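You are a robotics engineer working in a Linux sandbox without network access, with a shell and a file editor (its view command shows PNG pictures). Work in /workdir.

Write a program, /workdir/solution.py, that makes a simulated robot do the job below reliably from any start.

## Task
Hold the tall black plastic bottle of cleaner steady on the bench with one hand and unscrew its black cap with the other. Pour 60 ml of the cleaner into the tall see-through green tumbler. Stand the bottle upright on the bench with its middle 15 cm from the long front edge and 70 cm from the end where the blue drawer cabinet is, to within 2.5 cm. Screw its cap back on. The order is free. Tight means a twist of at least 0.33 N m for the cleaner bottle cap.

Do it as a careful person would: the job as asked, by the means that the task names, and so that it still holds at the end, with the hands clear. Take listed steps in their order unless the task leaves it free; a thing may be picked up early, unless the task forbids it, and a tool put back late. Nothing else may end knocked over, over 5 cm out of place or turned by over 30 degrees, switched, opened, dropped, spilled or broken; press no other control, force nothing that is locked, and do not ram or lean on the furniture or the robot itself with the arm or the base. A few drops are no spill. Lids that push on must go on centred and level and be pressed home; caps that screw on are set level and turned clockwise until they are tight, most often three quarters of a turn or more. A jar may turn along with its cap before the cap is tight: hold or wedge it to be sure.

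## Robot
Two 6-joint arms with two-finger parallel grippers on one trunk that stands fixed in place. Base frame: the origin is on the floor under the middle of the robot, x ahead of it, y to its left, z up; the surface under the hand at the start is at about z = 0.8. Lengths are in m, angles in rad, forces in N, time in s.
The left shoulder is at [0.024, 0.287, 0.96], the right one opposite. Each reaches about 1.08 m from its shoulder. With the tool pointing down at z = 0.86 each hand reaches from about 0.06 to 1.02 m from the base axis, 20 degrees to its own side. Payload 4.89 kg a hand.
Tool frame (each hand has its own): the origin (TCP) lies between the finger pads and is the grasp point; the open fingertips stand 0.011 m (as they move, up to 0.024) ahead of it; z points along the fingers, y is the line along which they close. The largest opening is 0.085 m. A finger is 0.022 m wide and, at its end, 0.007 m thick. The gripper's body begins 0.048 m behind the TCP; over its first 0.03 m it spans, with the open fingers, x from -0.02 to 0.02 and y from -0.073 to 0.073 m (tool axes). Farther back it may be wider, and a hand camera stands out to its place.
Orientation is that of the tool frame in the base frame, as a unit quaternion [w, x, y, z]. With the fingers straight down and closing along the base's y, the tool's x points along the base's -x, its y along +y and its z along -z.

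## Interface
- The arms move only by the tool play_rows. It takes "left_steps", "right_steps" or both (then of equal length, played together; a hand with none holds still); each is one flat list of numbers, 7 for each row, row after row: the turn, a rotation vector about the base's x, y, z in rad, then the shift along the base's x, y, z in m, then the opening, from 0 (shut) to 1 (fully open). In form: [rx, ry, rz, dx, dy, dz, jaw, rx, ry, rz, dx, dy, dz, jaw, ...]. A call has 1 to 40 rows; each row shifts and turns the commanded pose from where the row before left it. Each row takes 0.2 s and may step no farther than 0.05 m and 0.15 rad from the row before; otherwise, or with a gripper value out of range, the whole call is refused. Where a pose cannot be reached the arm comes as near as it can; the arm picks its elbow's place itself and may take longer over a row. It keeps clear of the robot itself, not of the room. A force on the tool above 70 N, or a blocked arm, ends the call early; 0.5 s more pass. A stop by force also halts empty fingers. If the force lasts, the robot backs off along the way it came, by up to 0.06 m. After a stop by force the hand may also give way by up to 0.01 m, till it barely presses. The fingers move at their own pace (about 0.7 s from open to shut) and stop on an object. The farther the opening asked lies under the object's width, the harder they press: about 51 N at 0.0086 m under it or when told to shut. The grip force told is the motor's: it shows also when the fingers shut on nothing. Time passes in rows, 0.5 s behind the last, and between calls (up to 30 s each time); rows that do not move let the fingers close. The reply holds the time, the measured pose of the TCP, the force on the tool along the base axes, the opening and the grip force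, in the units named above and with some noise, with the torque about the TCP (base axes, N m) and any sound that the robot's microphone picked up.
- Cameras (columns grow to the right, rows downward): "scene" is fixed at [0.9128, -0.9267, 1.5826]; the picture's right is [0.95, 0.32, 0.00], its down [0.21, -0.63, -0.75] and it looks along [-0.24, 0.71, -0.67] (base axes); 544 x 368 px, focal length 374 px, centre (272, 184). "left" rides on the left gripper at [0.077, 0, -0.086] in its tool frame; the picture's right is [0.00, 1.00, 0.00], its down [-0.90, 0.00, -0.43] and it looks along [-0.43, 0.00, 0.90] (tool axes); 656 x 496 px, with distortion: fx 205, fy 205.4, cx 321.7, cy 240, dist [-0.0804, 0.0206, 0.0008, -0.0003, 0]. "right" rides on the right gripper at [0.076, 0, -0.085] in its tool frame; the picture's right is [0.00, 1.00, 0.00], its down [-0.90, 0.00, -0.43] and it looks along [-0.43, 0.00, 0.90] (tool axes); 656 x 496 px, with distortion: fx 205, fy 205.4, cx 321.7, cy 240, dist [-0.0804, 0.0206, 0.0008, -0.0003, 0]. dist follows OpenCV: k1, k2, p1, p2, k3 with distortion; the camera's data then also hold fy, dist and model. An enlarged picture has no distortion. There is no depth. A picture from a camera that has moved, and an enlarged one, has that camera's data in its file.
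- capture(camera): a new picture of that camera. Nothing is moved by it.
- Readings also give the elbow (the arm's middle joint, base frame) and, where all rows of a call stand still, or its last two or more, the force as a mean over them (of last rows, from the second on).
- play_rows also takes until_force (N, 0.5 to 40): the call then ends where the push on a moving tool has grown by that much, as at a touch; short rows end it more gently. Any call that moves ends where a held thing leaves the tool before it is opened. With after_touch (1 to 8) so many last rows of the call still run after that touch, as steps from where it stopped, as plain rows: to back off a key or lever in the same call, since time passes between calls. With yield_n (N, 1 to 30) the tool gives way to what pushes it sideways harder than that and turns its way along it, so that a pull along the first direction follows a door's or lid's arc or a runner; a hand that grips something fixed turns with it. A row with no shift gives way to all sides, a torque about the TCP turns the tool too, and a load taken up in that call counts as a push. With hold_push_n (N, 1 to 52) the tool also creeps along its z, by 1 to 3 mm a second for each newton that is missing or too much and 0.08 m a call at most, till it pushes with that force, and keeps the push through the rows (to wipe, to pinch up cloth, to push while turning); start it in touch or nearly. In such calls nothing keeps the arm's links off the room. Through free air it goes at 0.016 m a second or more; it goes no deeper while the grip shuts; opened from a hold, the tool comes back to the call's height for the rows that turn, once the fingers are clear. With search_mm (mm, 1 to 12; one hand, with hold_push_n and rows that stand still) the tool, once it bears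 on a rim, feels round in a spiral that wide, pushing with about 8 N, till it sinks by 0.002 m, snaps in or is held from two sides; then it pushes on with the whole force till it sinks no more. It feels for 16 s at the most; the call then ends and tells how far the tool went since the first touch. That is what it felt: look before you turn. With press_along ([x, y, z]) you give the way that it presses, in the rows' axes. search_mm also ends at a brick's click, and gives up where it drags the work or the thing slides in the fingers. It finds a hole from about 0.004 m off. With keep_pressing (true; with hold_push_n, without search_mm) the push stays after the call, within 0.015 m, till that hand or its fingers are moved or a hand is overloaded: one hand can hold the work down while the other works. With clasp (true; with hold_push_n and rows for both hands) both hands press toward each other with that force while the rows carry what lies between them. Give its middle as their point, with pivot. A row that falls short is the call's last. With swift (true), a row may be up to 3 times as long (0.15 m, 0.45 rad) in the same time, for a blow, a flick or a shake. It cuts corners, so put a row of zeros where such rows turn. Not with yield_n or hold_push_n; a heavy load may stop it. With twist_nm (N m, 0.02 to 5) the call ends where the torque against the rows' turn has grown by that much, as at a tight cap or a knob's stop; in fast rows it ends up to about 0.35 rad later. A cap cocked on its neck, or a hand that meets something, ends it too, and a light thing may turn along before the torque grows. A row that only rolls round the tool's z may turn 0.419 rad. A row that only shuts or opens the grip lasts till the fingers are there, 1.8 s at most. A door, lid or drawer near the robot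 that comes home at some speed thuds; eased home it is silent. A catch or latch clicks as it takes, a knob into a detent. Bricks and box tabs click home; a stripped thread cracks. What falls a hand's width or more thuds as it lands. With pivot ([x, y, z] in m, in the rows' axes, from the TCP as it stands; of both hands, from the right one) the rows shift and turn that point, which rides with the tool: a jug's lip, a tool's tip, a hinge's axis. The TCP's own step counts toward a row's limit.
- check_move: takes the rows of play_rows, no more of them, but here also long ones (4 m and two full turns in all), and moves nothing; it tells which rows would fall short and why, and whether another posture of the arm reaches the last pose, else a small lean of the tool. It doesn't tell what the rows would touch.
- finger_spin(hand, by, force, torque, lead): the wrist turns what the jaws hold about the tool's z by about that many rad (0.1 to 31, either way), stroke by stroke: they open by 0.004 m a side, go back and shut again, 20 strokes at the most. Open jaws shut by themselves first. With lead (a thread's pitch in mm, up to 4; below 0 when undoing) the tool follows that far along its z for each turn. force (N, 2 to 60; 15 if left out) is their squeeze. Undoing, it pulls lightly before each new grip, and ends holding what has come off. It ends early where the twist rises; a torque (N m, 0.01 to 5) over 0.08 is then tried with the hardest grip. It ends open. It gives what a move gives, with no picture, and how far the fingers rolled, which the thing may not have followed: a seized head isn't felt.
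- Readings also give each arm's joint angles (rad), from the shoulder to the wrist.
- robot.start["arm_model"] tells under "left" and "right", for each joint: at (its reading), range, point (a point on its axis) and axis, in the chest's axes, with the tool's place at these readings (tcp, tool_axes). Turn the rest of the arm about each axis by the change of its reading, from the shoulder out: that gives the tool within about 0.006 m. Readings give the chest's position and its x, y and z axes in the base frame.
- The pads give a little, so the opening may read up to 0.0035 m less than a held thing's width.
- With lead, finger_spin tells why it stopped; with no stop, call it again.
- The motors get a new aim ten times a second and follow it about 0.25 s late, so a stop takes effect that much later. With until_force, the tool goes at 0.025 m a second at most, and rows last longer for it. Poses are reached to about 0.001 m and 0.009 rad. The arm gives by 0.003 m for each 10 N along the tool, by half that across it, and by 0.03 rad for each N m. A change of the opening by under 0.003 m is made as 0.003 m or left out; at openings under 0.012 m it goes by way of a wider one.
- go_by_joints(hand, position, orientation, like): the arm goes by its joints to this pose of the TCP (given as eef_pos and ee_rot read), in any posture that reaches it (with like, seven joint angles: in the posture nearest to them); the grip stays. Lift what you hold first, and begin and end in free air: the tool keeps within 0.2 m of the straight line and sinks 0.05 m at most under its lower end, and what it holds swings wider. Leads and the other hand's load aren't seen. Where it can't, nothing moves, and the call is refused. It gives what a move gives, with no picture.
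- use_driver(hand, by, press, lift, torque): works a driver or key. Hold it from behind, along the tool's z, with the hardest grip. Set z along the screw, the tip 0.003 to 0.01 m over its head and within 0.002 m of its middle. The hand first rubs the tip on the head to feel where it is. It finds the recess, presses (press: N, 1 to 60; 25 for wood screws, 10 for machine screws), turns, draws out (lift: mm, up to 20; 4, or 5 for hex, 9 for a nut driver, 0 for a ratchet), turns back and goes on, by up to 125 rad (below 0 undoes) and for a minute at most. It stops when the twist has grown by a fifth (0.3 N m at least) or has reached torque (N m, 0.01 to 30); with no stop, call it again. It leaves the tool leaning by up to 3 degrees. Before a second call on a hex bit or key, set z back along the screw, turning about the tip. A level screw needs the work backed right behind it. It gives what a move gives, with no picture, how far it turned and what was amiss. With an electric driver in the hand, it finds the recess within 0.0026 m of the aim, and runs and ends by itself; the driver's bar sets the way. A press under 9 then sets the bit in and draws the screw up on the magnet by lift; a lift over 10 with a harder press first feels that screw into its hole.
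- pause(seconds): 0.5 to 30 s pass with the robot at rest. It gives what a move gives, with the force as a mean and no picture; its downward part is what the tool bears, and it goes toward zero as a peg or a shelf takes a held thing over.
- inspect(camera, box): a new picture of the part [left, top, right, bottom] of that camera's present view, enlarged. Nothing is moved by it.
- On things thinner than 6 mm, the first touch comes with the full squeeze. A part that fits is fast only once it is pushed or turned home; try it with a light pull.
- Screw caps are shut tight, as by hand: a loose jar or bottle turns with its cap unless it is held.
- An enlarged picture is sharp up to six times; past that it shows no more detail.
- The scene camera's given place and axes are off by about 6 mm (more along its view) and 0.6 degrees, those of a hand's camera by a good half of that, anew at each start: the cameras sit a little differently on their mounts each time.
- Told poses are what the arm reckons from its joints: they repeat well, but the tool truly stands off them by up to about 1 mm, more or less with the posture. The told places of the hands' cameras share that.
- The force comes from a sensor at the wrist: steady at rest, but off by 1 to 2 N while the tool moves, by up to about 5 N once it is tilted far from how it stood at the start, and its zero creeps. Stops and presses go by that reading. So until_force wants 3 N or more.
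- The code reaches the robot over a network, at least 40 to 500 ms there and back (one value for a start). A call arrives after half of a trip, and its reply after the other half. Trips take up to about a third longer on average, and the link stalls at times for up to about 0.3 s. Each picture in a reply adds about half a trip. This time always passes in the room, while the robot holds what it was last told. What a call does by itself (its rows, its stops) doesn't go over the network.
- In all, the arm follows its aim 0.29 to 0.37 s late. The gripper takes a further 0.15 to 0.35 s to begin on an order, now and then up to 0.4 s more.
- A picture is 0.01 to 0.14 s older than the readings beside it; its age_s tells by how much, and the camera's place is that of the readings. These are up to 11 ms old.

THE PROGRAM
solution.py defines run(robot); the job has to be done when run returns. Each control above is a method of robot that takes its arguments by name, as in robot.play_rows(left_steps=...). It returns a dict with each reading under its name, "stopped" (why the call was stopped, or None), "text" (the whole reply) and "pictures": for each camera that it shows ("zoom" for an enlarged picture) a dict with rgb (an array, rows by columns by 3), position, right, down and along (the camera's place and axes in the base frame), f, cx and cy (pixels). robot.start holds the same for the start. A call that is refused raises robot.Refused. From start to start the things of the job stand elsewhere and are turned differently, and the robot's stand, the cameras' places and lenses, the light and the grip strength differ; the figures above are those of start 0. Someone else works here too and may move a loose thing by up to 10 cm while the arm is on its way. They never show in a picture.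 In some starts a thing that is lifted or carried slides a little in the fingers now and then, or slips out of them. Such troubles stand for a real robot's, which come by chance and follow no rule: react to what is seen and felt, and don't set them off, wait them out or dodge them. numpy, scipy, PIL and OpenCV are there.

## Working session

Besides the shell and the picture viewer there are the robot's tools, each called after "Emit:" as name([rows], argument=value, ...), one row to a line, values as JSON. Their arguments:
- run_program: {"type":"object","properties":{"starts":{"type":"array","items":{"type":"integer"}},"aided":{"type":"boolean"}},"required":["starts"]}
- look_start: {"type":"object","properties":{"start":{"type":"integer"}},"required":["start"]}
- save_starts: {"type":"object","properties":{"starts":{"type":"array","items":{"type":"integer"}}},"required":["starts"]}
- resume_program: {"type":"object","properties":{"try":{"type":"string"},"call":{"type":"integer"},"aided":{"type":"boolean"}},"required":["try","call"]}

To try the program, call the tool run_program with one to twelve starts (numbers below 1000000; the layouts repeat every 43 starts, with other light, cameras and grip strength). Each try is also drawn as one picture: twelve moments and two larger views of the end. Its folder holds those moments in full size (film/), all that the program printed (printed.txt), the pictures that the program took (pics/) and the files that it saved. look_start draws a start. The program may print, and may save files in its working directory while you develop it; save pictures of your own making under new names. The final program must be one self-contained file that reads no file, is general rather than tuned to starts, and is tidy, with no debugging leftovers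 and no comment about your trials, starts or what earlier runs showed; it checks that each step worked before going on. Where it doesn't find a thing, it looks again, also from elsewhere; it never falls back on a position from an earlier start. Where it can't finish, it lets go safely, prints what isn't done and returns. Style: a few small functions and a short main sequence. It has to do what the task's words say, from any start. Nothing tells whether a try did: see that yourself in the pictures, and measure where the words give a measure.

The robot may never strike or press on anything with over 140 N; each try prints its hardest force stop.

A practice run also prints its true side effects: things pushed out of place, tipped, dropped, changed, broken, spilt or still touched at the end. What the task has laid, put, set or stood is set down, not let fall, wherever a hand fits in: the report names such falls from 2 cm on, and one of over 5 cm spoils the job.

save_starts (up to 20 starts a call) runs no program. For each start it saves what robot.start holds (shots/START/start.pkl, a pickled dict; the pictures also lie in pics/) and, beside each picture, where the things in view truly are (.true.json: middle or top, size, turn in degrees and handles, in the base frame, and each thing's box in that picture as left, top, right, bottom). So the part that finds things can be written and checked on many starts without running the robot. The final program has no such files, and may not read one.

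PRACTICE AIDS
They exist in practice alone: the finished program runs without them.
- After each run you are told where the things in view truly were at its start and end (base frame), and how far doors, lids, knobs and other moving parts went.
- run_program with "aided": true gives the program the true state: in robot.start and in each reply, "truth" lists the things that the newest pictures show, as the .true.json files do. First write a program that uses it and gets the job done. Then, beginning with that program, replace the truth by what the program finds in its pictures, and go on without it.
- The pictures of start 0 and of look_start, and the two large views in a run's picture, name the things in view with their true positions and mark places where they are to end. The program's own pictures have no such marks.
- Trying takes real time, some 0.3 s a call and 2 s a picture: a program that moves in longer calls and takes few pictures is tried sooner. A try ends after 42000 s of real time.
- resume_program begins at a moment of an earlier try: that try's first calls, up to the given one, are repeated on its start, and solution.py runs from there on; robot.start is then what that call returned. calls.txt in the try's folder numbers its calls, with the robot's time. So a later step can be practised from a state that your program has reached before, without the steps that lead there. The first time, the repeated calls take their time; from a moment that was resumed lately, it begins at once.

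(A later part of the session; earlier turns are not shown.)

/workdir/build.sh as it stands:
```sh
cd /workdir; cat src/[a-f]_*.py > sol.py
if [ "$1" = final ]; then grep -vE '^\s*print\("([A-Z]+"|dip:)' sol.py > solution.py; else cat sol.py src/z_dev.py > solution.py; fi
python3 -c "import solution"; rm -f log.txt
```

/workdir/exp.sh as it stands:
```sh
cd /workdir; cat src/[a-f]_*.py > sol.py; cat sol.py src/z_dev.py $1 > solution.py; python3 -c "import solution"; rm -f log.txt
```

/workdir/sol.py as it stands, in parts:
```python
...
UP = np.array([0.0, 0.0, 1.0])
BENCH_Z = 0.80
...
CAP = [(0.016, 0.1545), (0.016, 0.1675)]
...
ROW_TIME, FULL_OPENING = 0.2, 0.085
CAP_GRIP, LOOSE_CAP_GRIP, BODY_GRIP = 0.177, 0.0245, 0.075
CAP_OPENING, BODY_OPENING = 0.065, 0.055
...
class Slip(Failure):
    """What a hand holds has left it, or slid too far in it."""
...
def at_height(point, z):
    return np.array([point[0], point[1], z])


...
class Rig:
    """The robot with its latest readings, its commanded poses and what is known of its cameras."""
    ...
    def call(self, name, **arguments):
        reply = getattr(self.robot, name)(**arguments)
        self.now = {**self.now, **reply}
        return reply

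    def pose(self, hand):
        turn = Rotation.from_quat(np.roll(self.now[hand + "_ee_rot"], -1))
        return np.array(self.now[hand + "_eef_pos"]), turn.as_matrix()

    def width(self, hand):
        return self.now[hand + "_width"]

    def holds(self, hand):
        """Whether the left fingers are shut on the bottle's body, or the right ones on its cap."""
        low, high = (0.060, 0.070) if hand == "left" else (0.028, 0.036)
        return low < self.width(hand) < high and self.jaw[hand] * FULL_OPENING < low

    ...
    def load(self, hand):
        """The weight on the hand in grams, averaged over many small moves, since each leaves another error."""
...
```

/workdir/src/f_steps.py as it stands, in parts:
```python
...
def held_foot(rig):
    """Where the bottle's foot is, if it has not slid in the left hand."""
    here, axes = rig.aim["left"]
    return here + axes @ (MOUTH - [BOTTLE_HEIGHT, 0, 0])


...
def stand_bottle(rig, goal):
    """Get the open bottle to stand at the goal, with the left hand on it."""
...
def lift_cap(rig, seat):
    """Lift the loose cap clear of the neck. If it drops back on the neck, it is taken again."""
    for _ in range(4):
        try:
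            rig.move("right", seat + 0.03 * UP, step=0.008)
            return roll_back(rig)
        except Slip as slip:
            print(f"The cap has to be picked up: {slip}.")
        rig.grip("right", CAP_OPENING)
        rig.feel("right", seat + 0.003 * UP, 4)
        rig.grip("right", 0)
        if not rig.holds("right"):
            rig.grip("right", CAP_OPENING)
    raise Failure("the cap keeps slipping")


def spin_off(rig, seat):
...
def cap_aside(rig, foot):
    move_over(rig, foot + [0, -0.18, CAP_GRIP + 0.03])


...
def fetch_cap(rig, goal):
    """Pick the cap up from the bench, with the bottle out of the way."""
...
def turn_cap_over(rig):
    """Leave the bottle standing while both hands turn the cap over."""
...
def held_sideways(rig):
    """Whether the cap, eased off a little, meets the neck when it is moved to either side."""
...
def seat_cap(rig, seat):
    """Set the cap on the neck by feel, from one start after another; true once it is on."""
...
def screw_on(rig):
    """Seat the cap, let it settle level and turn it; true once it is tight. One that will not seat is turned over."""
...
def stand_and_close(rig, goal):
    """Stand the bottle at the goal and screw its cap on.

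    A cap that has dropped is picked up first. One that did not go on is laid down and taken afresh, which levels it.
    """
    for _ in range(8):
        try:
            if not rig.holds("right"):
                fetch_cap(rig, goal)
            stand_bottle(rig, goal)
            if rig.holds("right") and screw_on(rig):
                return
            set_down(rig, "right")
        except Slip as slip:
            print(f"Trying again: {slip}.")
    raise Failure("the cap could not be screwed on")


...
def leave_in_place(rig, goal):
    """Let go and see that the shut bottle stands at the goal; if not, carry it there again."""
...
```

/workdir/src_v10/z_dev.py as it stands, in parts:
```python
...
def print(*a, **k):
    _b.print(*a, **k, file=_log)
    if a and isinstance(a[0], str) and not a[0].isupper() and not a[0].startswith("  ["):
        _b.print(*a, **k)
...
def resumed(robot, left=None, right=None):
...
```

Emit:
resume_program(try="067_start308", call=159)

```text
start 308: the program ran to its end; ended at 418 s after 47 calls; force stops 0; side effects: none; picture: runs/070_start308/film.png
truly, at the start (base frame, m): cleaner bottle middle [0.498, 0.041, 0.882], turned 84.0 degrees; rinse tumbler middle [0.847, 0.168, 0.846], turned -90.0 degrees; front bench strip top [0.43, 0.0, 0.8], turned -90.0 degrees; cleaner bottle cap middle [0.498, 0.041, 0.962], turned 84.0 degrees; spout cap middle [0.818, -0.315, 0.931], turned -90.0 degrees; needle case middle [0.734, 0.194, 0.808], turned 69.0 degrees; wooden clay tool middle [0.724, -0.149, 0.805], turned -94.0 degrees; green paint jar cap middle [0.847, 0.236, 0.872], turned -15.0 degrees; small cleaning brush middle [0.674, -0.067, 0.803], turned -51.0 degrees; big cleaning brush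 middle [0.689, -0.08, 0.804], turned -4.0 degrees; steel pick middle [0.731, -0.167, 0.803], turned -85.0 degrees; sculpting spatula middle [0.739, -0.178, 0.802], turned -84.0 degrees; air valve middle [0.686, 0.119, 0.806], turned 51.0 degrees; pliers handle middle [0.754, -0.198, 0.806], turned to -0.0 degrees (shut 0.0, open 28.0); teal paint bottle cap middle [0.889, 0.211, 0.897], turned -90.0 degrees; pliers middle [0.747, -0.214, 0.805], turned -73.0 degrees
truly, at the end (base frame, m): cleaner bottle middle [0.444, -0.095, 0.882], turned 87.0 degrees; rinse tumbler middle [0.847, 0.168, 0.846], turned -90.0 degrees; front bench strip top [0.43, 0.0, 0.8], turned -90.0 degrees; cleaner bottle cap middle [0.444, -0.095, 0.962], turned 36.0 degrees; airbrush handle middle [0.657, 0.074, 0.806], turned -6.0 degrees; big cleaning brush middle [0.689, -0.08, 0.804], turned -4.0 degrees; small cleaning brush middle [0.674, -0.067, 0.803], turned -51.0 degrees; airbrush body middle [0.706, 0.053, 0.808], turned 101.0 degrees; air valve middle [0.686, 0.119, 0.806], turned 51.0 degrees; small plastic cup middle [0.717, -0.002, 0.816], turned -90.0 degrees; paper towel middle [0.725, 0.018, 0.803], its own corners [[0.6, 0.156, 0.8], [0.597, -0.098, 0.8], [0.849, -0.127, 0.8], [0.844, 0.14, 0.833]], 100% lying open; needle guide middle [0.729, 0.111, 0.803], turned -174.0 degrees; wooden clay tool middle [0.724, -0.149, 0.805], turned -94.0 degrees; blue paintbrush middle [0.739, -0.086, 0.803], turned -58.0 degrees; steel pick middle [0.731, -0.167, 0.803], turned -85.0 degrees; airbrush needle middle [0.77, 0.069, 0.801], turned 4.0 degrees
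truly, parts that move: pliers handle turns from 0 (shut) to 28 (open) degrees: -0 at the start, -0 to -0 on the way, -0 at the end
time_s: 288.8
left_eef_pos: [0.4439, -0.1059, 0.875]
left_ee_rot: [0.34, 0.621, -0.34, 0.619]
left_ft_force: [-1.9, -2.0, 4.2]
left_torque: [0.51, 0.44, 0.32]
left_width: 0.0625
left_finger_force: 44.4
left_joint angles: [0.571, 0.527, 0.0, 2.155, 1.108, -1.136, 0.0]
left_elbow: [0.236, 0.2989, 1.327]
right_eef_pos: [0.4371, -0.2763, 1.0071]
right_ee_rot: [0.002, -0.28, 0.96, 0.001]
right_ft_force: [0.1, 1.1, 0.0]
right_torque: [-0.17, 0.02, 0.0]
right_width: 0.0
right_finger_force: 38.5
right_joint angles: [0.023, -0.216, 0.0, 2.115, 1.901, 1.567, -0.543]
right_elbow: [-0.032, -0.4151, 1.3749]
right joints allow a turn about the tool's z of: [3.491, -2.443]
chest position: [-0.0001, -0.0001, 0.9599]
chest axes: [[1.0, 0.0, 0.0], [0.0, 1.0, 0.0], [0.0, 0.0, 1.0]]
Done
```

```bash
cd /workdir; awk '$2>360 && $2<380' runs/069_start308/calls.txt | tr '\n' ';'; head -3 runs/069_start308/calls.txt
```

```text
203 360.4 s play_rows;204 363.0 s play_rows;205 365.7 s play_rows;206 365.9 s capture;207 367.0 s play_rows;208 368.4 s play_rows;209 368.6 s capture;210 372.6 s play_rows;211 374.8 s play_rows;212 376.9 s play_rows;1 3.0 s play_rows
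2 3.2 s capture
3 4.7 s play_rows
```

Emit:
resume_program(try="069_start308", call=211)

```text
start 308: the program ran to its end; ended at 872 s after 194 calls; force stops 0; side effects: none; picture: runs/071_start308/film.png
truly, at the start (base frame, m): cleaner bottle middle [0.498, 0.041, 0.882], turned 84.0 degrees; rinse tumbler middle [0.847, 0.168, 0.846], turned -90.0 degrees; front bench strip top [0.43, 0.0, 0.8], turned -90.0 degrees; cleaner bottle cap middle [0.498, 0.041, 0.962], turned 84.0 degrees; spout cap middle [0.818, -0.315, 0.931], turned -90.0 degrees; needle case middle [0.734, 0.194, 0.808], turned 69.0 degrees; wooden clay tool middle [0.724, -0.149, 0.805], turned -94.0 degrees; green paint jar cap middle [0.847, 0.236, 0.872], turned -15.0 degrees; small cleaning brush middle [0.674, -0.067, 0.803], turned -51.0 degrees; big cleaning brush middle [0.689, -0.08, 0.804], turned -4.0 degrees; steel pick middle [0.731, -0.167, 0.803], turned -85.0 degrees; sculpting spatula middle [0.739, -0.178, 0.802], turned -84.0 degrees; air valve middle [0.686, 0.119, 0.806], turned 51.0 degrees; pliers handle middle [0.754, -0.198, 0.806], turned to -0.0 degrees (shut 0.0, open 28.0); teal paint bottle cap middle [0.889, 0.211, 0.897], turned -90.0 degrees; pliers middle [0.747, -0.214, 0.805], turned -73.0 degrees
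truly, at the end (base frame, m): cleaner bottle middle [0.445, -0.093, 0.882], turned 85.0 degrees; rinse tumbler middle [0.847, 0.168, 0.846], turned -90.0 degrees; front bench strip top [0.43, 0.0, 0.8], turned -90.0 degrees; cleaner bottle cap middle [0.445, -0.093, 0.962], turned 89.0 degrees; airbrush handle middle [0.657, 0.074, 0.806], turned -6.0 degrees; big cleaning brush middle [0.689, -0.08, 0.804], turned -4.0 degrees; small cleaning brush middle [0.674, -0.067, 0.803], turned -51.0 degrees; airbrush body middle [0.706, 0.053, 0.808], turned 101.0 degrees; air valve middle [0.686, 0.119, 0.806], turned 51.0 degrees; small plastic cup middle [0.717, -0.002, 0.816], turned -90.0 degrees; paper towel middle [0.725, 0.018, 0.803], its own corners [[0.6, 0.156, 0.8], [0.597, -0.098, 0.8], [0.849, -0.127, 0.8], [0.844, 0.14, 0.833]], 100% lying open; needle guide middle [0.729, 0.111, 0.803], turned -174.0 degrees; wooden clay tool middle [0.724, -0.149, 0.805], turned -94.0 degrees; blue paintbrush middle [0.739, -0.086, 0.803], turned -58.0 degrees; steel pick middle [0.731, -0.167, 0.803], turned -85.0 degrees; airbrush needle middle [0.77, 0.069, 0.801], turned 4.0 degrees
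truly, parts that move: pliers handle turns from 0 (shut) to 28 (open) degrees: -0 at the start, -0 to -0 on the way, -0 at the end; turntable plate turns from 0 (shut) to 360 (open) degrees: 0 at the start, 0 to 0 on the way, 0 at the end
time_s: 380.1
left_eef_pos: [0.4473, -0.1017, 0.8823]
left_ee_rot: [0.339, 0.621, -0.339, 0.62]
left_ft_force: [-0.8, -2.8, 4.4]
left_torque: [0.41, 0.38, 0.26]
left_width: 0.0625
left_finger_force: 44.9
left_joint angles: [0.559, 0.51, 0.0, 2.159, 1.098, -1.131, 0.0]
left_elbow: [0.232, 0.3039, 1.331]
right_eef_pos: [0.4421, -0.2725, 1.0067]
right_ee_rot: [-0.001, -0.284, 0.959, -0.001]
right_ft_force: [0.2, 1.0, 0.6]
right_torque: [-0.16, 0.04, 0.03]
right_width: 0.0
right_finger_force: 37.3
right_joint angles: [0.037, -0.197, 0.0, 2.1, 1.901, 1.573, -0.539]
right_elbow: [-0.0229, -0.416, 1.3769]
right joints allow a turn about the tool's z of: [3.491, -2.443]
chest position: [-0.0001, -0.0001, 0.9599]
chest axes: [[1.0, 0.0, 0.0], [0.0, 1.0, 0.0], [0.0, 0.0, 1.0]]
The cap has to be picked up: the right hand lost its hold.
The cap has to be picked up: the right hand lost its hold.
Done
```

```bash
cd /workdir; cut -c1-170 runs/071_start308/log.txt | grep -v "^left_\|^right_\|^chest" | grep -v "^  \[R\|^  \[p" ; grep "^  \[R" runs/071_start308/log.txt | sed -n '1,6p'
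```

```text
LOOSE [ 0.5759 -0.0704  0.8   ] 0.13302313 [ 0.5819 -0.0659  0.8   ] 0.13354611
LOOSE [ 0.5924 -0.3809  0.8   ] 0.61389023 [ 0.5934 -0.3814  0.8   ] 0.36555955
  [18 t=413.7 play_rows stopped: stopped in row 5 (right hand): the held thing left the tool; the commanded pose is now the measured one]
  [18 SOUND ['heard: thud']
The cap has to be picked up: the right hand lost its hold.
LOOSE [ 0.5759 -0.0719  0.8   ] 0.12816623 [ 0.5819 -0.0644  0.8   ] 0.13484195
LOOSE [ 0.4644 -0.4049  0.8   ] 0.55289924 [ 0.4639 -0.4044  0.8   ] 0.463953
  [32 t=438.2 play_rows stopped: stopped in row 8 (right hand): the held thing left the tool; the commanded pose is now the measured one]
  [32 SOUND ['heard: thud']
The cap has to be picked up: the right hand lost its hold.
LOOSE [ 0.5764 -0.0684  0.8   ] 0.13155836 [ 0.5819 -0.0649  0.8   ] 0.13092639
LOOSE [ 0.5114 -0.4554  0.8   ] 0.7638997 [ 0.5114 -0.4564  0.8   ] 0.6342504
STAND [0.08 0.32 0.02]
  [52 t=477.7 play_rows stopped: stopped in row 5 (left hand): the force on the tool changed by as much as was asked; the commanded pose now lies on the row's line, as fa
BOTTLE [ 0.4471 -0.096   0.8   ] 0.5272203
BOTTLE [ 0.4466 -0.096   0.8   ] 0.49810538
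STAND [ 0.0057 -0.0036  0.    ]
SEATED [ 0.0002 -0.0056  0.0136] [0. 0. 0.]
SIDEWAYS [-0.  -1.5  1.2]
SEATED [ 0.0008 -0.0064  0.0135] [0.004 0.    0.   ]
SIDEWAYS [-0.5 -1.4  0.1]
SEATED [-0.0024 -0.0021  0.0134] [0.    0.004 0.   ]
SIDEWAYS [ 0.  -0.4  0.5]
SEATED [ 0.0014 -0.0012  0.0135] [-0.004  0.     0.   ]
SIDEWAYS [-0.3 -0.9  0.6]
SEATED [ 0.0058 -0.0054  0.0138] [-0.    -0.004  0.   ]
SIDEWAYS [-1.3 -1.   1.2]
BOTTLE [ 0.4501 -0.095   0.8   ] 0.54318917
BOTTLE [ 0.4501 -0.0955  0.8   ] 0.52313316
  [124 t=701.0 play_rows stopped: stopped in row 23 (right hand): the force on the tool changed by as much as was asked; the commanded pose now lies on the row's line, as
LOOSE [ 0.4494 -0.2769  0.8   ] 0.52603376 [ 0.4489 -0.2779  0.8   ] 0.49117842
STAND [0.08 0.32 0.02]
  [143 t=738.6 play_rows stopped: stopped in row 4 (left hand): the force on the tool changed by as much as was asked; the commanded pose now lies on the row's line, as f
BOTTLE [ 0.455  -0.1071  0.8   ] 0.5583252
BOTTLE [ 0.4545 -0.1076  0.8   ] 0.5443407
BOTTLE [ 0.4545 -0.1076  0.8   ] 0.51692325
STAND [ 0.0131 -0.0152  0.    ]
  [158 t=762.6 play_rows stopped: stopped in row 9 (left hand): the force on the tool changed by as much as was asked; the commanded pose now lies on the row's line, as f
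BOTTLE [ 0.4442 -0.0916  0.8   ] 0.49540186
BOTTLE [ 0.4447 -0.0911  0.8   ] 0.46008652
STAND [0.0028 0.0008 0.    ]
SEATED [-0.0022  0.0078  0.0129] [0. 0. 0.]
SIDEWAYS [-0.5 -0.4 -0.2]
  [176 t=812.4 play_rows stopped: stopped in row 12 (right hand): it sank and bears again, or is held from two sides; the commanded pose is now the measured one]
SEATED [0.0058 0.0011 0.0062] [0.004 0.    0.   ]
SIDEWAYS [-1.  -6.2  4.7]
  [183 t=859.4 finger_spin stopped: the twist at the wrist rose to the torque asked for]
SPIN the twist at the wrist rose to the torque asked for 6.336 [ 0.4452 -0.0934  0.9772] 0.0477 0.0629
BOTTLE [ 0.4479 -0.0894  0.8   ] 0.55874586
  [R 1 380.1 [ 0.4421 -0.2725  1.0067] 0.0 37.3 [0.2, 1.0, 0.6] ]
  [R 2 381.1 [ 0.4421 -0.2723  1.0068] 0.0 37.4 [-0.2, 0.9, 0.6] ]
  [R 5 389.2 [ 0.442  -0.2728  1.0067] 0.0655 0.1 [-0.3, 1.2, 0.2] ]
  [R 6 391.0 [ 0.4418 -0.1925  1.0489] 0.0655 0.0 [-0.1, 0.3, -0.3] ]
  [R 8 394.2 [ 0.5762 -0.0702  1.    ] 0.0655 0.1 [-0.5, 0.7, 0.7] ]
  [R 10 398.9 [ 0.441  -0.393   1.0498] 0.0655 0.1 [-0.2, 0.8, 0.2] ]
```

```bash
cd /workdir; cat > x21.py <<'E'


def run(robot):
    rig = resumed(robot, left=BODY_OPENING / FULL_OPENING, right=0.0)
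    goal = at_height(held_foot(rig), BENCH_Z)
    seat = goal + CAP_GRIP * UP
    _move, drops = Rig.move, [0.012, 0.03]
    def move(self, hand, position, *a, **k):
        if hand == "right" and drops and abs(position[2] - seat[2] - 0.03) < 1e-6:
            _move(self, hand, seat + drops.pop(0) * UP, *a, **k)
            self.grip("right", 0.04); self.call("pause", seconds=1)
            raise Slip("test drop")
        return _move(self, hand, position, *a, **k)
    Rig.move = move
    _grip = Rig.grip
    def grip(self, hand, opening):
        _grip(self, hand, opening)
        _b.print("grip", hand, opening, self.width(hand), self.pose(hand)[0] - seat)
    Rig.grip = grip
    lift_cap(rig, seat)
    cap_aside(rig, goal)
    _b.print("holds", rig.holds("right"), rig.width("right"))
    stand_and_close(rig, goal)
    leave_in_place(rig, goal)
    _b.print("Done")
E
sh exp.sh x21.py
```

```text
(no output)
```

Emit:
resume_program(try="067_start309", call=113)

```text
start 309: the program crashed; ended at 320 s after 50 calls; force stops 0; side effects: cleaner bottle is still touched; cleaner bottle/cap is still touched; picture: runs/072_start309/film.png
truly, at the start (base frame, m): cleaner bottle middle [0.655, 0.065, 0.882], turned 33.0 degrees; rinse tumbler middle [1.047, 0.168, 0.846], turned -90.0 degrees; front bench strip top [0.63, 0.0, 0.8], turned -90.0 degrees; cleaner bottle cap middle [0.655, 0.065, 0.962], turned 33.0 degrees; airbrush handle middle [0.857, 0.074, 0.806], turned -6.0 degrees; air valve middle [0.886, 0.119, 0.806], turned 51.0 degrees
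truly, at the end (base frame, m): cleaner bottle middle [0.715, 0.215, 0.904], turned 34.0 degrees; rinse tumbler middle [1.047, 0.168, 0.846], turned -90.0 degrees; front bench strip top [0.63, 0.0, 0.8], turned -90.0 degrees; cleaner bottle cap middle [0.653, 0.233, 0.911], turned -95.0 degrees; airbrush handle middle [0.857, 0.074, 0.806], turned -6.0 degrees; needle case middle [0.934, 0.194, 0.808], turned 69.0 degrees; blank toy head middle [0.88, -0.635, 0.914], turned -90.0 degrees; airbrush body middle [0.906, 0.053, 0.808], turned 101.0 degrees; blank vinyl toy middle [0.88, -0.635, 0.855], turned -90.0 degrees; turntable plate middle [0.88, -0.636, 0.819], turned to 0.0 degrees (shut 0.0, open 360.0); paper towel middle [0.925, 0.018, 0.803], its own corners [[0.8, 0.156, 0.8], [0.797, -0.098, 0.8], [1.049, -0.127, 0.8], [1.044, 0.14, 0.833]], 100% lying open; small plastic cup middle [0.917, -0.002, 0.816], turned -90.0 degrees; airbrush needle middle [0.97, 0.069, 0.801], turned 4.0 degrees; big cleaning brush middle [0.889, -0.08, 0.804], turned -4.0 degrees; green paint jar cap middle [1.047, 0.236, 0.872], turned -15.0 degrees; green paint jar middle [1.047, 0.236, 0.837], turned -15.0 degrees
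truly, parts that move: turntable plate turns from 0 (shut) to 360 (open) degrees: 0 at the start, 0 to 0 on the way, 0 at the end; pliers handle turns from 0 (shut) to 28 (open) degrees: -0 at the start, -0 to -0 on the way, -0 at the end
grip right 0.04 0.0408 [ 0.0004 -0.0006  0.012 ]
The cap has to be picked up: test drop.
grip right 0.065 0.0648 [ 0.0005 -0.0006  0.0119]
grip right 0 0.034 [ 0.0003 -0.0003  0.0059]
grip right 0.04 0.04 [ 0.0004 -0.0007  0.0307]
The cap has to be picked up: test drop.
grip right 0.065 0.0652 [ 0.0004 -0.0007  0.0306]
grip right 0 0.034 [ 0.0023 -0.0022  0.0064]
holds True 0.0336
grip right 0.048 0.048 [-0.0049  0.0059  0.0128]
grip right 0.065 0.0656 [ 0.0025 -0.002   0.0308]
grip right 0.065 0.0656 [-0.0009 -0.1795  0.0297]
Traceback (most recent call last):
  File "solution.py", line 1153, in run
    stand_and_close(rig, goal)
    ~~~~~~~~~~~~~~~^^^^^^^^^^^
  File "solution.py", line 932, in stand_and_close
    fetch_cap(rig, goal)
    ~~~~~~~~~^^^^^^^^^^^
  File "solution.py", line 837, in fetch_cap
    foot = find_cap(rig, goal)
  File "solution.py", line 592, in find_cap
    raise Failure("the cap was not found on the bench")
<run_path>.Failure: the cap was not found on the bench
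```

```bash
cd /workdir; cp final_v10.py solution.py; cut -c1-190 runs/072_start309/log.txt | grep -v "^  \[p"; awk '$2>194' runs/072_start309/calls.txt | tr '\n' ';' | sed 's/ s play_rows//g'
```

```text
The cap has to be picked up: test drop.
The cap has to be picked up: test drop.
STAND [ 0.      0.     -0.0001]
SEATED [-0.0049  0.0054  0.0158] [0. 0. 0.]
SIDEWAYS [ 3.4 -1.6  7.6]
  [24 t=272.6 finger_spin stopped: the twist at the wrist rose to the torque asked for]
SPIN the twist at the wrist rose to the torque asked for 0.0 [ 0.6371 -0.1024  0.9778] 0.0384 0.0656
LOOSE [ 0.7732 -0.0759  0.8   ] 0.124283016 [ 0.7777 -0.0709  0.8   ] 0.10918455
LOOSE [ 0.6767 -0.4144  0.8   ] 0.11852434 [ 0.6777 -0.4054  0.8   ] 0.12594965
LOOSE [0.7742 0.0051 0.8   ] 0.141459 [0.7782 0.0036 0.8   ] 0.12444659
LOOSE [ 0.6492 -0.6329  0.8   ] 0.1552256 [ 0.6487 -0.6359  0.8   ] 0.16154163
113 194.8;114 196.0 s pause;115 196.4 s capture;116 196.9 s capture;117 198.6;118 200.0;119 201.8 s pause;120 203.5;121 205.3;122 207.0;123 208.7;124 210.0;125 211.8 s pause;126 213.3;127 216.2;128 218.9;129 220.6;130 224.6;131 227.5;132 233.0;133 251.1;134 252.2;135 253.5;136 255.2;137 256.5;138 258.0;139 259.4;140 272.6 s finger_spin;141 273.9;142 275.4;143 277.9;144 281.0;145 282.6;146 288.1;147 289.2;148 291.1;149 291.4 s capture;150 294.6;151 294.9 s capture;152 299.5;153 299.8 s capture;154 301.8;155 302.1 s capture;156 307.0;157 307.3 s capture;158 310.0;159 310.4 s capture;160 317.3;161 317.6 s capture;162 319.9;163 320.2 s capture;
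```

```bash
cd /workdir; python3 - <<'E'
import glob,pickle,numpy as np,re
out=[]
for d in sorted(glob.glob('runs/0[4-7]*')):
    fs=sorted(glob.glob(d+'/p*.pkl'),key=lambda f:int(re.findall(r'p(\d+)\.pkl',f)[0]))
    ws=[]
    for f in fs[-6:]:
        try: p,now=pickle.load(open(f,'rb'))
        except Exception as e: continue
        if 0.028<now['right_width']<0.036 and now['right_eef_pos'][2]>1.0: ws.append(now['right_width'])
    if ws: out.append((d[5:],np.mean(ws)))
W=np.array([w for _,w in out]); print(len(W),np.percentile(W,[0,5,50,95,100])); print([(d,round(w,4)) for d,w in out if abs(w-0.032)>0.0005])
E
sed -n '/^def held_sideways/,/^def stand_and_close/p' src/f_steps.py
```

```text
33 [0.0317  0.0318  0.032   0.03254 0.0326 ]
[('049_start109', np.float64(0.0326)), ('065_start284', np.float64(0.0325)), ('071_start308', np.float64(0.0326))]
def held_sideways(rig):
    """Whether the cap, eased off a little, meets the neck when it is moved to either side."""
    here, axes = rig.pose("right")
    pushes = []
    for side in (0, 0.005, -0.005):
        rig.move("right", here + 0.002 * UP + side * axes[:, 0], step=0.003)
        pushes.append(rig.now["right_ft_force"] @ axes[:, 0])
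    rig.move("right", here, step=0.003)
    print("SIDEWAYS", np.round(pushes, 1))
    return pushes[2] - pushes[1] > 7.5


def seat_cap(rig, seat):
    """Set the cap on the neck by feel, from one start after another; true once it is on."""
    for offset in (0, *circle(0.004, 4)):
        rig.move("right", seat + offset + 0.025 * UP, from_above(CAP_YAW), step=0.008)
        rig.play("right", [rig.aim["right"]] * 12, hold_push_n=6, search_mm=7)
        print("SEATED", rig.pose("right")[0] - seat, np.zeros(3) + offset)
        if held_sideways(rig):
            return True
        rig.move("right", at_height(rig.aim["right"][0], seat[2] + 0.025), step=0.008)
    return False


def screw_on(rig):
    """Seat the cap, let it settle level and turn it; true once it is tight. One that will not seat is turned over."""
    seat = held_foot(rig) + CAP_GRIP * UP
    if not seat_cap(rig, seat):
        turn_cap_over(rig)
        return False
    rig.grip("right", 0.048)
    rig.move("right", seat + 0.003 * UP, from_above(CAP_YAW), step=0.005)
    reply = rig.spin(12, TWIST)
    if rig.width("right") < 0.043:
        rig.shift("right", 0.03 * UP)
    elif "torque asked" in (reply["stopped"] or "") and abs(reply["fingers rolled"]) > 3.5:
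        rig.grip("right", CAP_OPENING)
        return True
    else:
        spin_off(rig, seat)
    return False


def stand_and_close(rig, goal):
```

```bash
cd /workdir; python3 - <<'E'
f='src/f_steps.py'; s=open(f).read()
def rep(a,b):
    global s
    assert s.count(a)==1,a
    s=s.replace(a,b)
rep('''from one start after another; true once it is on."""''','''from one place after another; true once it has sunk over the neck."""''')
rep('''        if held_sideways(rig):
''','''        if rig.pose("right")[0][2] < seat[2] + 0.01 and held_sideways(rig):
''')
rep('''def screw_on(rig):
    """Seat the cap, let it settle level and turn it; true once it is tight. One that will not seat is turned over."""
    seat = held_foot(rig) + CAP_GRIP * UP
    if not seat_cap(rig, seat):
        turn_cap_over(rig)
        return False
''','''def screw_on(rig, fetched):
    """Seat the cap, let it settle level and turn it; true once it is tight.

    A cap that was fetched from the bench and will not seat is taken to be upside down, and is turned over.
    """
    seat = held_foot(rig) + CAP_GRIP * UP
    if not seat_cap(rig, seat):
        if fetched:
            turn_cap_over(rig)
        return False
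''')
rep('''    A cap that has dropped is picked up first. One that did not go on is laid down and taken afresh, which levels it.
''','''    A cap that is cocked in the fingers or does not go on is laid down, and fetched like one that has dropped.
''')
rep('''            if not rig.holds("right"):
                fetch_cap(rig, goal)
            stand_bottle(rig, goal)
            if rig.holds("right") and screw_on(rig):
''','''            fetched = not rig.holds("right")
            if fetched:
                fetch_cap(rig, goal)
            stand_bottle(rig, goal)
            level = fetched or rig.width("right") < 2 * CAP[0][0] + 0.0012
            if rig.holds("right") and level and screw_on(rig, fetched):
''')
open(f,'w').write(s)
E
sh exp.sh x21.py
```

```text
(no output)
```

Emit:
resume_program(try="067_start309", call=113)

```text
start 309: the program crashed; ended at 271 s after 39 calls; force stops 0; side effects: cleaner bottle is still touched; picture: runs/073_start309/film.png
truly, at the start (base frame, m): cleaner bottle middle [0.655, 0.065, 0.882], turned 33.0 degrees; rinse tumbler middle [1.047, 0.168, 0.846], turned -90.0 degrees; front bench strip top [0.63, 0.0, 0.8], turned -90.0 degrees; cleaner bottle cap middle [0.655, 0.065, 0.962], turned 33.0 degrees; airbrush handle middle [0.857, 0.074, 0.806], turned -6.0 degrees; air valve middle [0.886, 0.119, 0.806], turned 51.0 degrees
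truly, at the end (base frame, m): cleaner bottle middle [0.714, 0.215, 0.903], turned 37.0 degrees; rinse tumbler middle [1.047, 0.168, 0.846], turned -90.0 degrees; front bench strip top [0.63, 0.0, 0.8], turned -90.0 degrees; airbrush handle middle [0.857, 0.074, 0.806], turned -6.0 degrees; needle case middle [0.934, 0.194, 0.808], turned 69.0 degrees; blank toy head middle [0.88, -0.635, 0.914], turned -90.0 degrees; airbrush body middle [0.906, 0.053, 0.808], turned 101.0 degrees; blank vinyl toy middle [0.88, -0.635, 0.855], turned -90.0 degrees; turntable plate middle [0.88, -0.636, 0.819], turned to 0.0 degrees (shut 0.0, open 360.0); paper towel middle [0.925, 0.018, 0.803], its own corners [[0.8, 0.156, 0.8], [0.797, -0.098, 0.8], [1.049, -0.127, 0.8], [1.044, 0.14, 0.833]], 100% lying open; small plastic cup middle [0.917, -0.002, 0.816], turned -90.0 degrees; airbrush needle middle [0.97, 0.069, 0.801], turned 4.0 degrees; cleaner bottle cap middle [0.858, -0.767, 0.806], turned 120.0 degrees; big cleaning brush middle [0.889, -0.08, 0.804], turned -4.0 degrees; green paint jar cap middle [1.047, 0.236, 0.872], turned -15.0 degrees; green paint jar middle [1.047, 0.236, 0.837], turned -15.0 degrees
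truly, parts that move: pliers handle turns from 0 (shut) to 28 (open) degrees: -0 at the start, -0 to -0 on the way, -0 at the end; turntable plate turns from 0 (shut) to 360 (open) degrees: 0 at the start, 0 to 0 on the way, 0 at the end
grip right 0.04 0.0408 [ 0.0005 -0.0007  0.0121]
The cap has to be picked up: test drop.
grip right 0.065 0.0648 [ 0.0006 -0.0007  0.012 ]
grip right 0 0.034 [ 0.     -0.0004  0.0045]
grip right 0.04 0.04 [ 0.0002 -0.0007  0.0303]
The cap has to be picked up: test drop.
grip right 0.065 0.0652 [ 0.0002 -0.0007  0.0303]
grip right 0 0.0344 [ 0.0017 -0.0021  0.0051]
The cap has to be picked up: the right hand lost its hold.
holds False 0.0
grip right 0.065 0.0656 [ 0.0001 -0.1799  0.0301]
Traceback (most recent call last):
  File "solution.py", line 1159, in run
    stand_and_close(rig, goal)
    ~~~~~~~~~~~~~~~^^^^^^^^^^^
  File "solution.py", line 937, in stand_and_close
    fetch_cap(rig, goal)
    ~~~~~~~~~^^^^^^^^^^^
  File "solution.py", line 837, in fetch_cap
    foot = find_cap(rig, goal)
  File "solution.py", line 592, in find_cap
    raise Failure("the cap was not found on the bench")
<run_path>.Failure: the cap was not found on the bench
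```

```bash
cd /workdir; grep -n -A3 finger_spin runs/067_start301/calls.txt | head -5
```

```text
111:111 200.6 s finger_spin
112-112 202.3 s play_rows
113-113 206.5 s play_rows
114-114 209.5 s play_rows
--
```

Emit:
resume_program(try="067_start301", call=113)

```text
start 301: the program ran to its end; ended at 382 s after 62 calls; force stops 0; side effects: none; picture: runs/074_start301/film.png
truly, at the start (base frame, m): cleaner bottle middle [0.579, -0.015, 0.882], turned -36.0 degrees; rinse tumbler middle [0.947, 0.119, 0.846], turned -90.0 degrees; front bench strip top [0.53, -0.05, 0.8], turned -90.0 degrees; cleaner bottle cap middle [0.579, -0.015, 0.962], turned -36.0 degrees
truly, at the end (base frame, m): cleaner bottle middle [0.545, -0.144, 0.882], turned -33.0 degrees; rinse tumbler middle [0.947, 0.119, 0.846], turned -90.0 degrees; front bench strip top [0.53, -0.05, 0.8], turned -90.0 degrees; cleaner bottle cap middle [0.545, -0.144, 0.962], turned -57.0 degrees; airbrush handle middle [0.757, 0.024, 0.806], turned -6.0 degrees; big cleaning brush middle [0.789, -0.13, 0.804], turned -4.0 degrees; small cleaning brush middle [0.774, -0.117, 0.803], turned -51.0 degrees; airbrush body middle [0.806, 0.003, 0.808], turned 101.0 degrees; air valve middle [0.786, 0.069, 0.806], turned 51.0 degrees; small plastic cup middle [0.817, -0.052, 0.816], turned -90.0 degrees; paper towel middle [0.825, -0.031, 0.803], its own corners [[0.7, 0.106, 0.8], [0.697, -0.148, 0.8], [0.949, -0.177, 0.8], [0.944, 0.09, 0.833]], 100% lying open; needle guide middle [0.829, 0.061, 0.803], turned -174.0 degrees; wooden clay tool middle [0.824, -0.199, 0.805], turned -94.0 degrees; blue paintbrush middle [0.839, -0.136, 0.803], turned -58.0 degrees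; steel pick middle [0.831, -0.217, 0.803], turned -85.0 degrees; airbrush needle middle [0.87, 0.019, 0.801], turned 4.0 degrees
truly, parts that move: turntable plate turns from 0 (shut) to 360 (open) degrees: 0 at the start, 0 to 0 on the way, 0 at the end; pliers handle turns from 0 (shut) to 28 (open) degrees: -0 at the start, -0 to -0 on the way, -0 at the end; spray trigger slides from 0 (shut) to 3 (open) mm: -0 at the start, -0 to -0 on the way, -0 at the end; regulator knob turns from 0 (shut) to 280 (open) degrees: 0 at the start, 0 to 0 on the way, 0 at the end
grip right 0.04 0.04 [-0.0009  0.0002  0.0121]
The cap has to be picked up: test drop.
grip right 0.065 0.0652 [-0.0009  0.0002  0.0121]
grip right 0 0.0336 [-0.0006  0.0007  0.0046]
grip right 0.04 0.04 [-0.0002  0.0006  0.0304]
The cap has to be picked up: test drop.
grip right 0.065 0.0652 [-0.0002  0.0006  0.0304]
grip right 0 0.0252 [ 0.     -0.0002  0.0033]
grip right 0.065 0.0644 [-0.0001  0.0001  0.0032]
holds False 0.0644
grip right 0.065 0.0644 [-0.0007 -0.1795  0.0302]
grip right 0 0.032 [ 0.0519 -0.1476 -0.1519]
grip left 0.085 0.0852 [ 0.0057 -0.0093 -0.1021]
grip left 0.055 0.0652 [ 0.0057 -0.0036 -0.1019]
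grip right 0.048 0.048 [0.0067 0.0016 0.0067]
grip right 0.065 0.0648 [ 0.003  -0.0001  0.0013]
grip right 0.065 0.0648 [ 0.003  -0.0001  0.0013]
grip left 0.085 0.0852 [ 0.0055 -0.0033 -0.1021]
Done
```

```bash
cd /workdir; sed 's/\[0.012, 0.03\]/[0.012]/' x21.py > x22.py; sh exp.sh x22.py
```

```text
(no output)
```

Emit:
resume_program(try="067_start301", call=113)

```text
start 301: the program ran to its end; ended at 417 s after 67 calls; force stops 0; side effects: none; picture: runs/075_start301/film.png
truly, at the start (base frame, m): cleaner bottle middle [0.579, -0.015, 0.882], turned -36.0 degrees; rinse tumbler middle [0.947, 0.119, 0.846], turned -90.0 degrees; front bench strip top [0.53, -0.05, 0.8], turned -90.0 degrees; cleaner bottle cap middle [0.579, -0.015, 0.962], turned -36.0 degrees
truly, at the end (base frame, m): cleaner bottle middle [0.545, -0.144, 0.882], turned -35.0 degrees; rinse tumbler middle [0.947, 0.119, 0.846], turned -90.0 degrees; front bench strip top [0.53, -0.05, 0.8], turned -90.0 degrees; cleaner bottle cap middle [0.545, -0.144, 0.962], turned -89.0 degrees; airbrush handle middle [0.757, 0.024, 0.806], turned -6.0 degrees; big cleaning brush middle [0.789, -0.13, 0.804], turned -4.0 degrees; small cleaning brush middle [0.774, -0.117, 0.803], turned -51.0 degrees; airbrush body middle [0.806, 0.003, 0.808], turned 101.0 degrees; air valve middle [0.786, 0.069, 0.806], turned 51.0 degrees; small plastic cup middle [0.817, -0.052, 0.816], turned -90.0 degrees; paper towel middle [0.825, -0.031, 0.803], its own corners [[0.7, 0.106, 0.8], [0.697, -0.148, 0.8], [0.949, -0.177, 0.8], [0.944, 0.09, 0.833]], 100% lying open; needle guide middle [0.829, 0.061, 0.803], turned -174.0 degrees; wooden clay tool middle [0.824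, -0.199, 0.805], turned -94.0 degrees; blue paintbrush middle [0.839, -0.136, 0.803], turned -58.0 degrees; steel pick middle [0.831, -0.217, 0.803], turned -85.0 degrees; airbrush needle middle [0.87, 0.019, 0.801], turned 4.0 degrees
truly, parts that move: pliers handle turns from 0 (shut) to 28 (open) degrees: -0 at the start, -0 to -0 on the way, -0 at the end; turntable plate turns from 0 (shut) to 360 (open) degrees: 0 at the start, 0 to 0 on the way, 0 at the end
grip right 0.04 0.04 [-0.0006  0.0001  0.0121]
The cap has to be picked up: test drop.
grip right 0.065 0.0652 [-0.0005  0.0001  0.0121]
grip right 0 0.0336 [-0.0009  0.001   0.0051]
holds True 0.034
grip right 0.065 0.0652 [ 0.0001 -0.3602 -0.1472]
grip right 0.065 0.0652 [-0.0002 -0.18    0.0296]
grip right 0 0.032 [ 0.0024 -0.3569 -0.1524]
grip left 0.085 0.0852 [ 0.0064 -0.0093 -0.1019]
grip left 0.055 0.0652 [ 0.0059 -0.0037 -0.1019]
grip right 0.048 0.048 [0.0071 0.0012 0.0058]
grip right 0.065 0.0648 [ 0.0031 -0.0009  0.0022]
grip right 0.065 0.0648 [ 0.0031 -0.0009  0.0022]
grip left 0.085 0.0852 [ 0.0059 -0.0038 -0.1021]
Done
```

```bash
cd /workdir; sh build.sh final; python3 lint.py; awk 'length>120' solution.py; cp solution.py final_v11.py; cp -r src src_v11; diff final_v10.py solution.py; grep -n "open(\|pickle\|savefig\|imwrite" solution.py
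```

```text
[(18, 'stand_and_close'), (18, 'turn_cap_over'), (19, 'find_goal'), (19, 'fit_neck'), (20, 'pour'), (21, 'screw_on'), (22, 'run'), (25, 'bring_bottle')] 105
769a770,785
> def lift_cap(rig, seat):
>     """Lift the loose cap clear of the neck. If it drops back on the neck, it is taken again."""
>     for _ in range(4):
>         try:
>             rig.move("right", seat + 0.03 * UP, step=0.008)
>             return roll_back(rig)
>         except Slip as slip:
>             print(f"The cap has to be picked up: {slip}.")
>         rig.grip("right", CAP_OPENING)
>         rig.feel("right", seat + 0.003 * UP, 4)
>         rig.grip("right", 0)
>         if not rig.holds("right"):
>             rig.grip("right", CAP_OPENING)
>     raise Failure("the cap keeps slipping")
> 
> 
771c787
<     """Unscrew the cap and lift it clear of the neck."""
---
>     """Unscrew the cap and lift it off."""
776,778c792
<             rig.move("right", seat + 0.03 * UP, step=0.008)
<             roll_back(rig)
<             return
---
>             return lift_cap(rig, seat)
783,788c797,803
<     """Move the right hand, fingers down. If the cap drops out of it on the way, it goes on empty."""
<     try:
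<         rig.move("right", position, from_above(CAP_YAW), step=0.02)
<     except Slip as slip:
<         print(f"The cap has to be picked up: {slip}.")
<         rig.move("right", position, from_above(CAP_YAW), step=0.02)
---
>     """Move the right hand, fingers down. If the cap slides out of it on the way, it goes on empty."""
>     for _ in range(5):
>         try:
>             return rig.move("right", position, from_above(CAP_YAW), step=0.02)
>         except Slip as slip:
>             print(f"The cap has to be picked up: {slip}.")
>     raise Failure("the right hand keeps being stopped")
807c822
<     for _ in range(4):
---
>     for _ in range(6):
861c876
<     return pushes[2] - pushes[1] > 4.5
---
>     return pushes[2] - pushes[1] > 7.5
865c880
<     """Set the cap on the neck by feel, from one start after another; true once it is on."""
---
>     """Set the cap on the neck by feel, from one place after another; true once it has sunk over the neck."""
869c884
<         if held_sideways(rig):
---
>         if rig.pose("right")[0][2] < seat[2] + 0.01 and held_sideways(rig):
875,876c890,894
< def screw_on(rig):
<     """Seat the cap, let it settle level and turn it; true once it is tight. One that will not seat is turned over."""
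---
> def screw_on(rig, fetched):
>     """Seat the cap, let it settle level and turn it; true once it is tight.
> 
>     A cap that was fetched from the bench and will not seat is taken to be upside down, and is turned over.
>     """
879c897,898
<         turn_cap_over(rig)
---
>         if fetched:
>             turn_cap_over(rig)
895,896c914,918
<     """Stand the bottle at the goal and screw its cap on, which is picked up first if it has dropped."""
<     for _ in range(6):
---
>     """Stand the bottle at the goal and screw its cap on.
> 
>     A cap that is cocked in the fingers or does not go on is laid down, and fetched like one that has dropped.
>     """
>     for _ in range(8):
898c920,921
<             if not rig.holds("right"):
---
>             fetched = not rig.holds("right")
>             if fetched:
901c924,925
<             if rig.holds("right") and screw_on(rig):
---
>             level = fetched or rig.width("right") < 2 * CAP[0][0] + 0.0012
>             if rig.holds("right") and level and screw_on(rig, fetched):
902a927
>             set_down(rig, "right")
```

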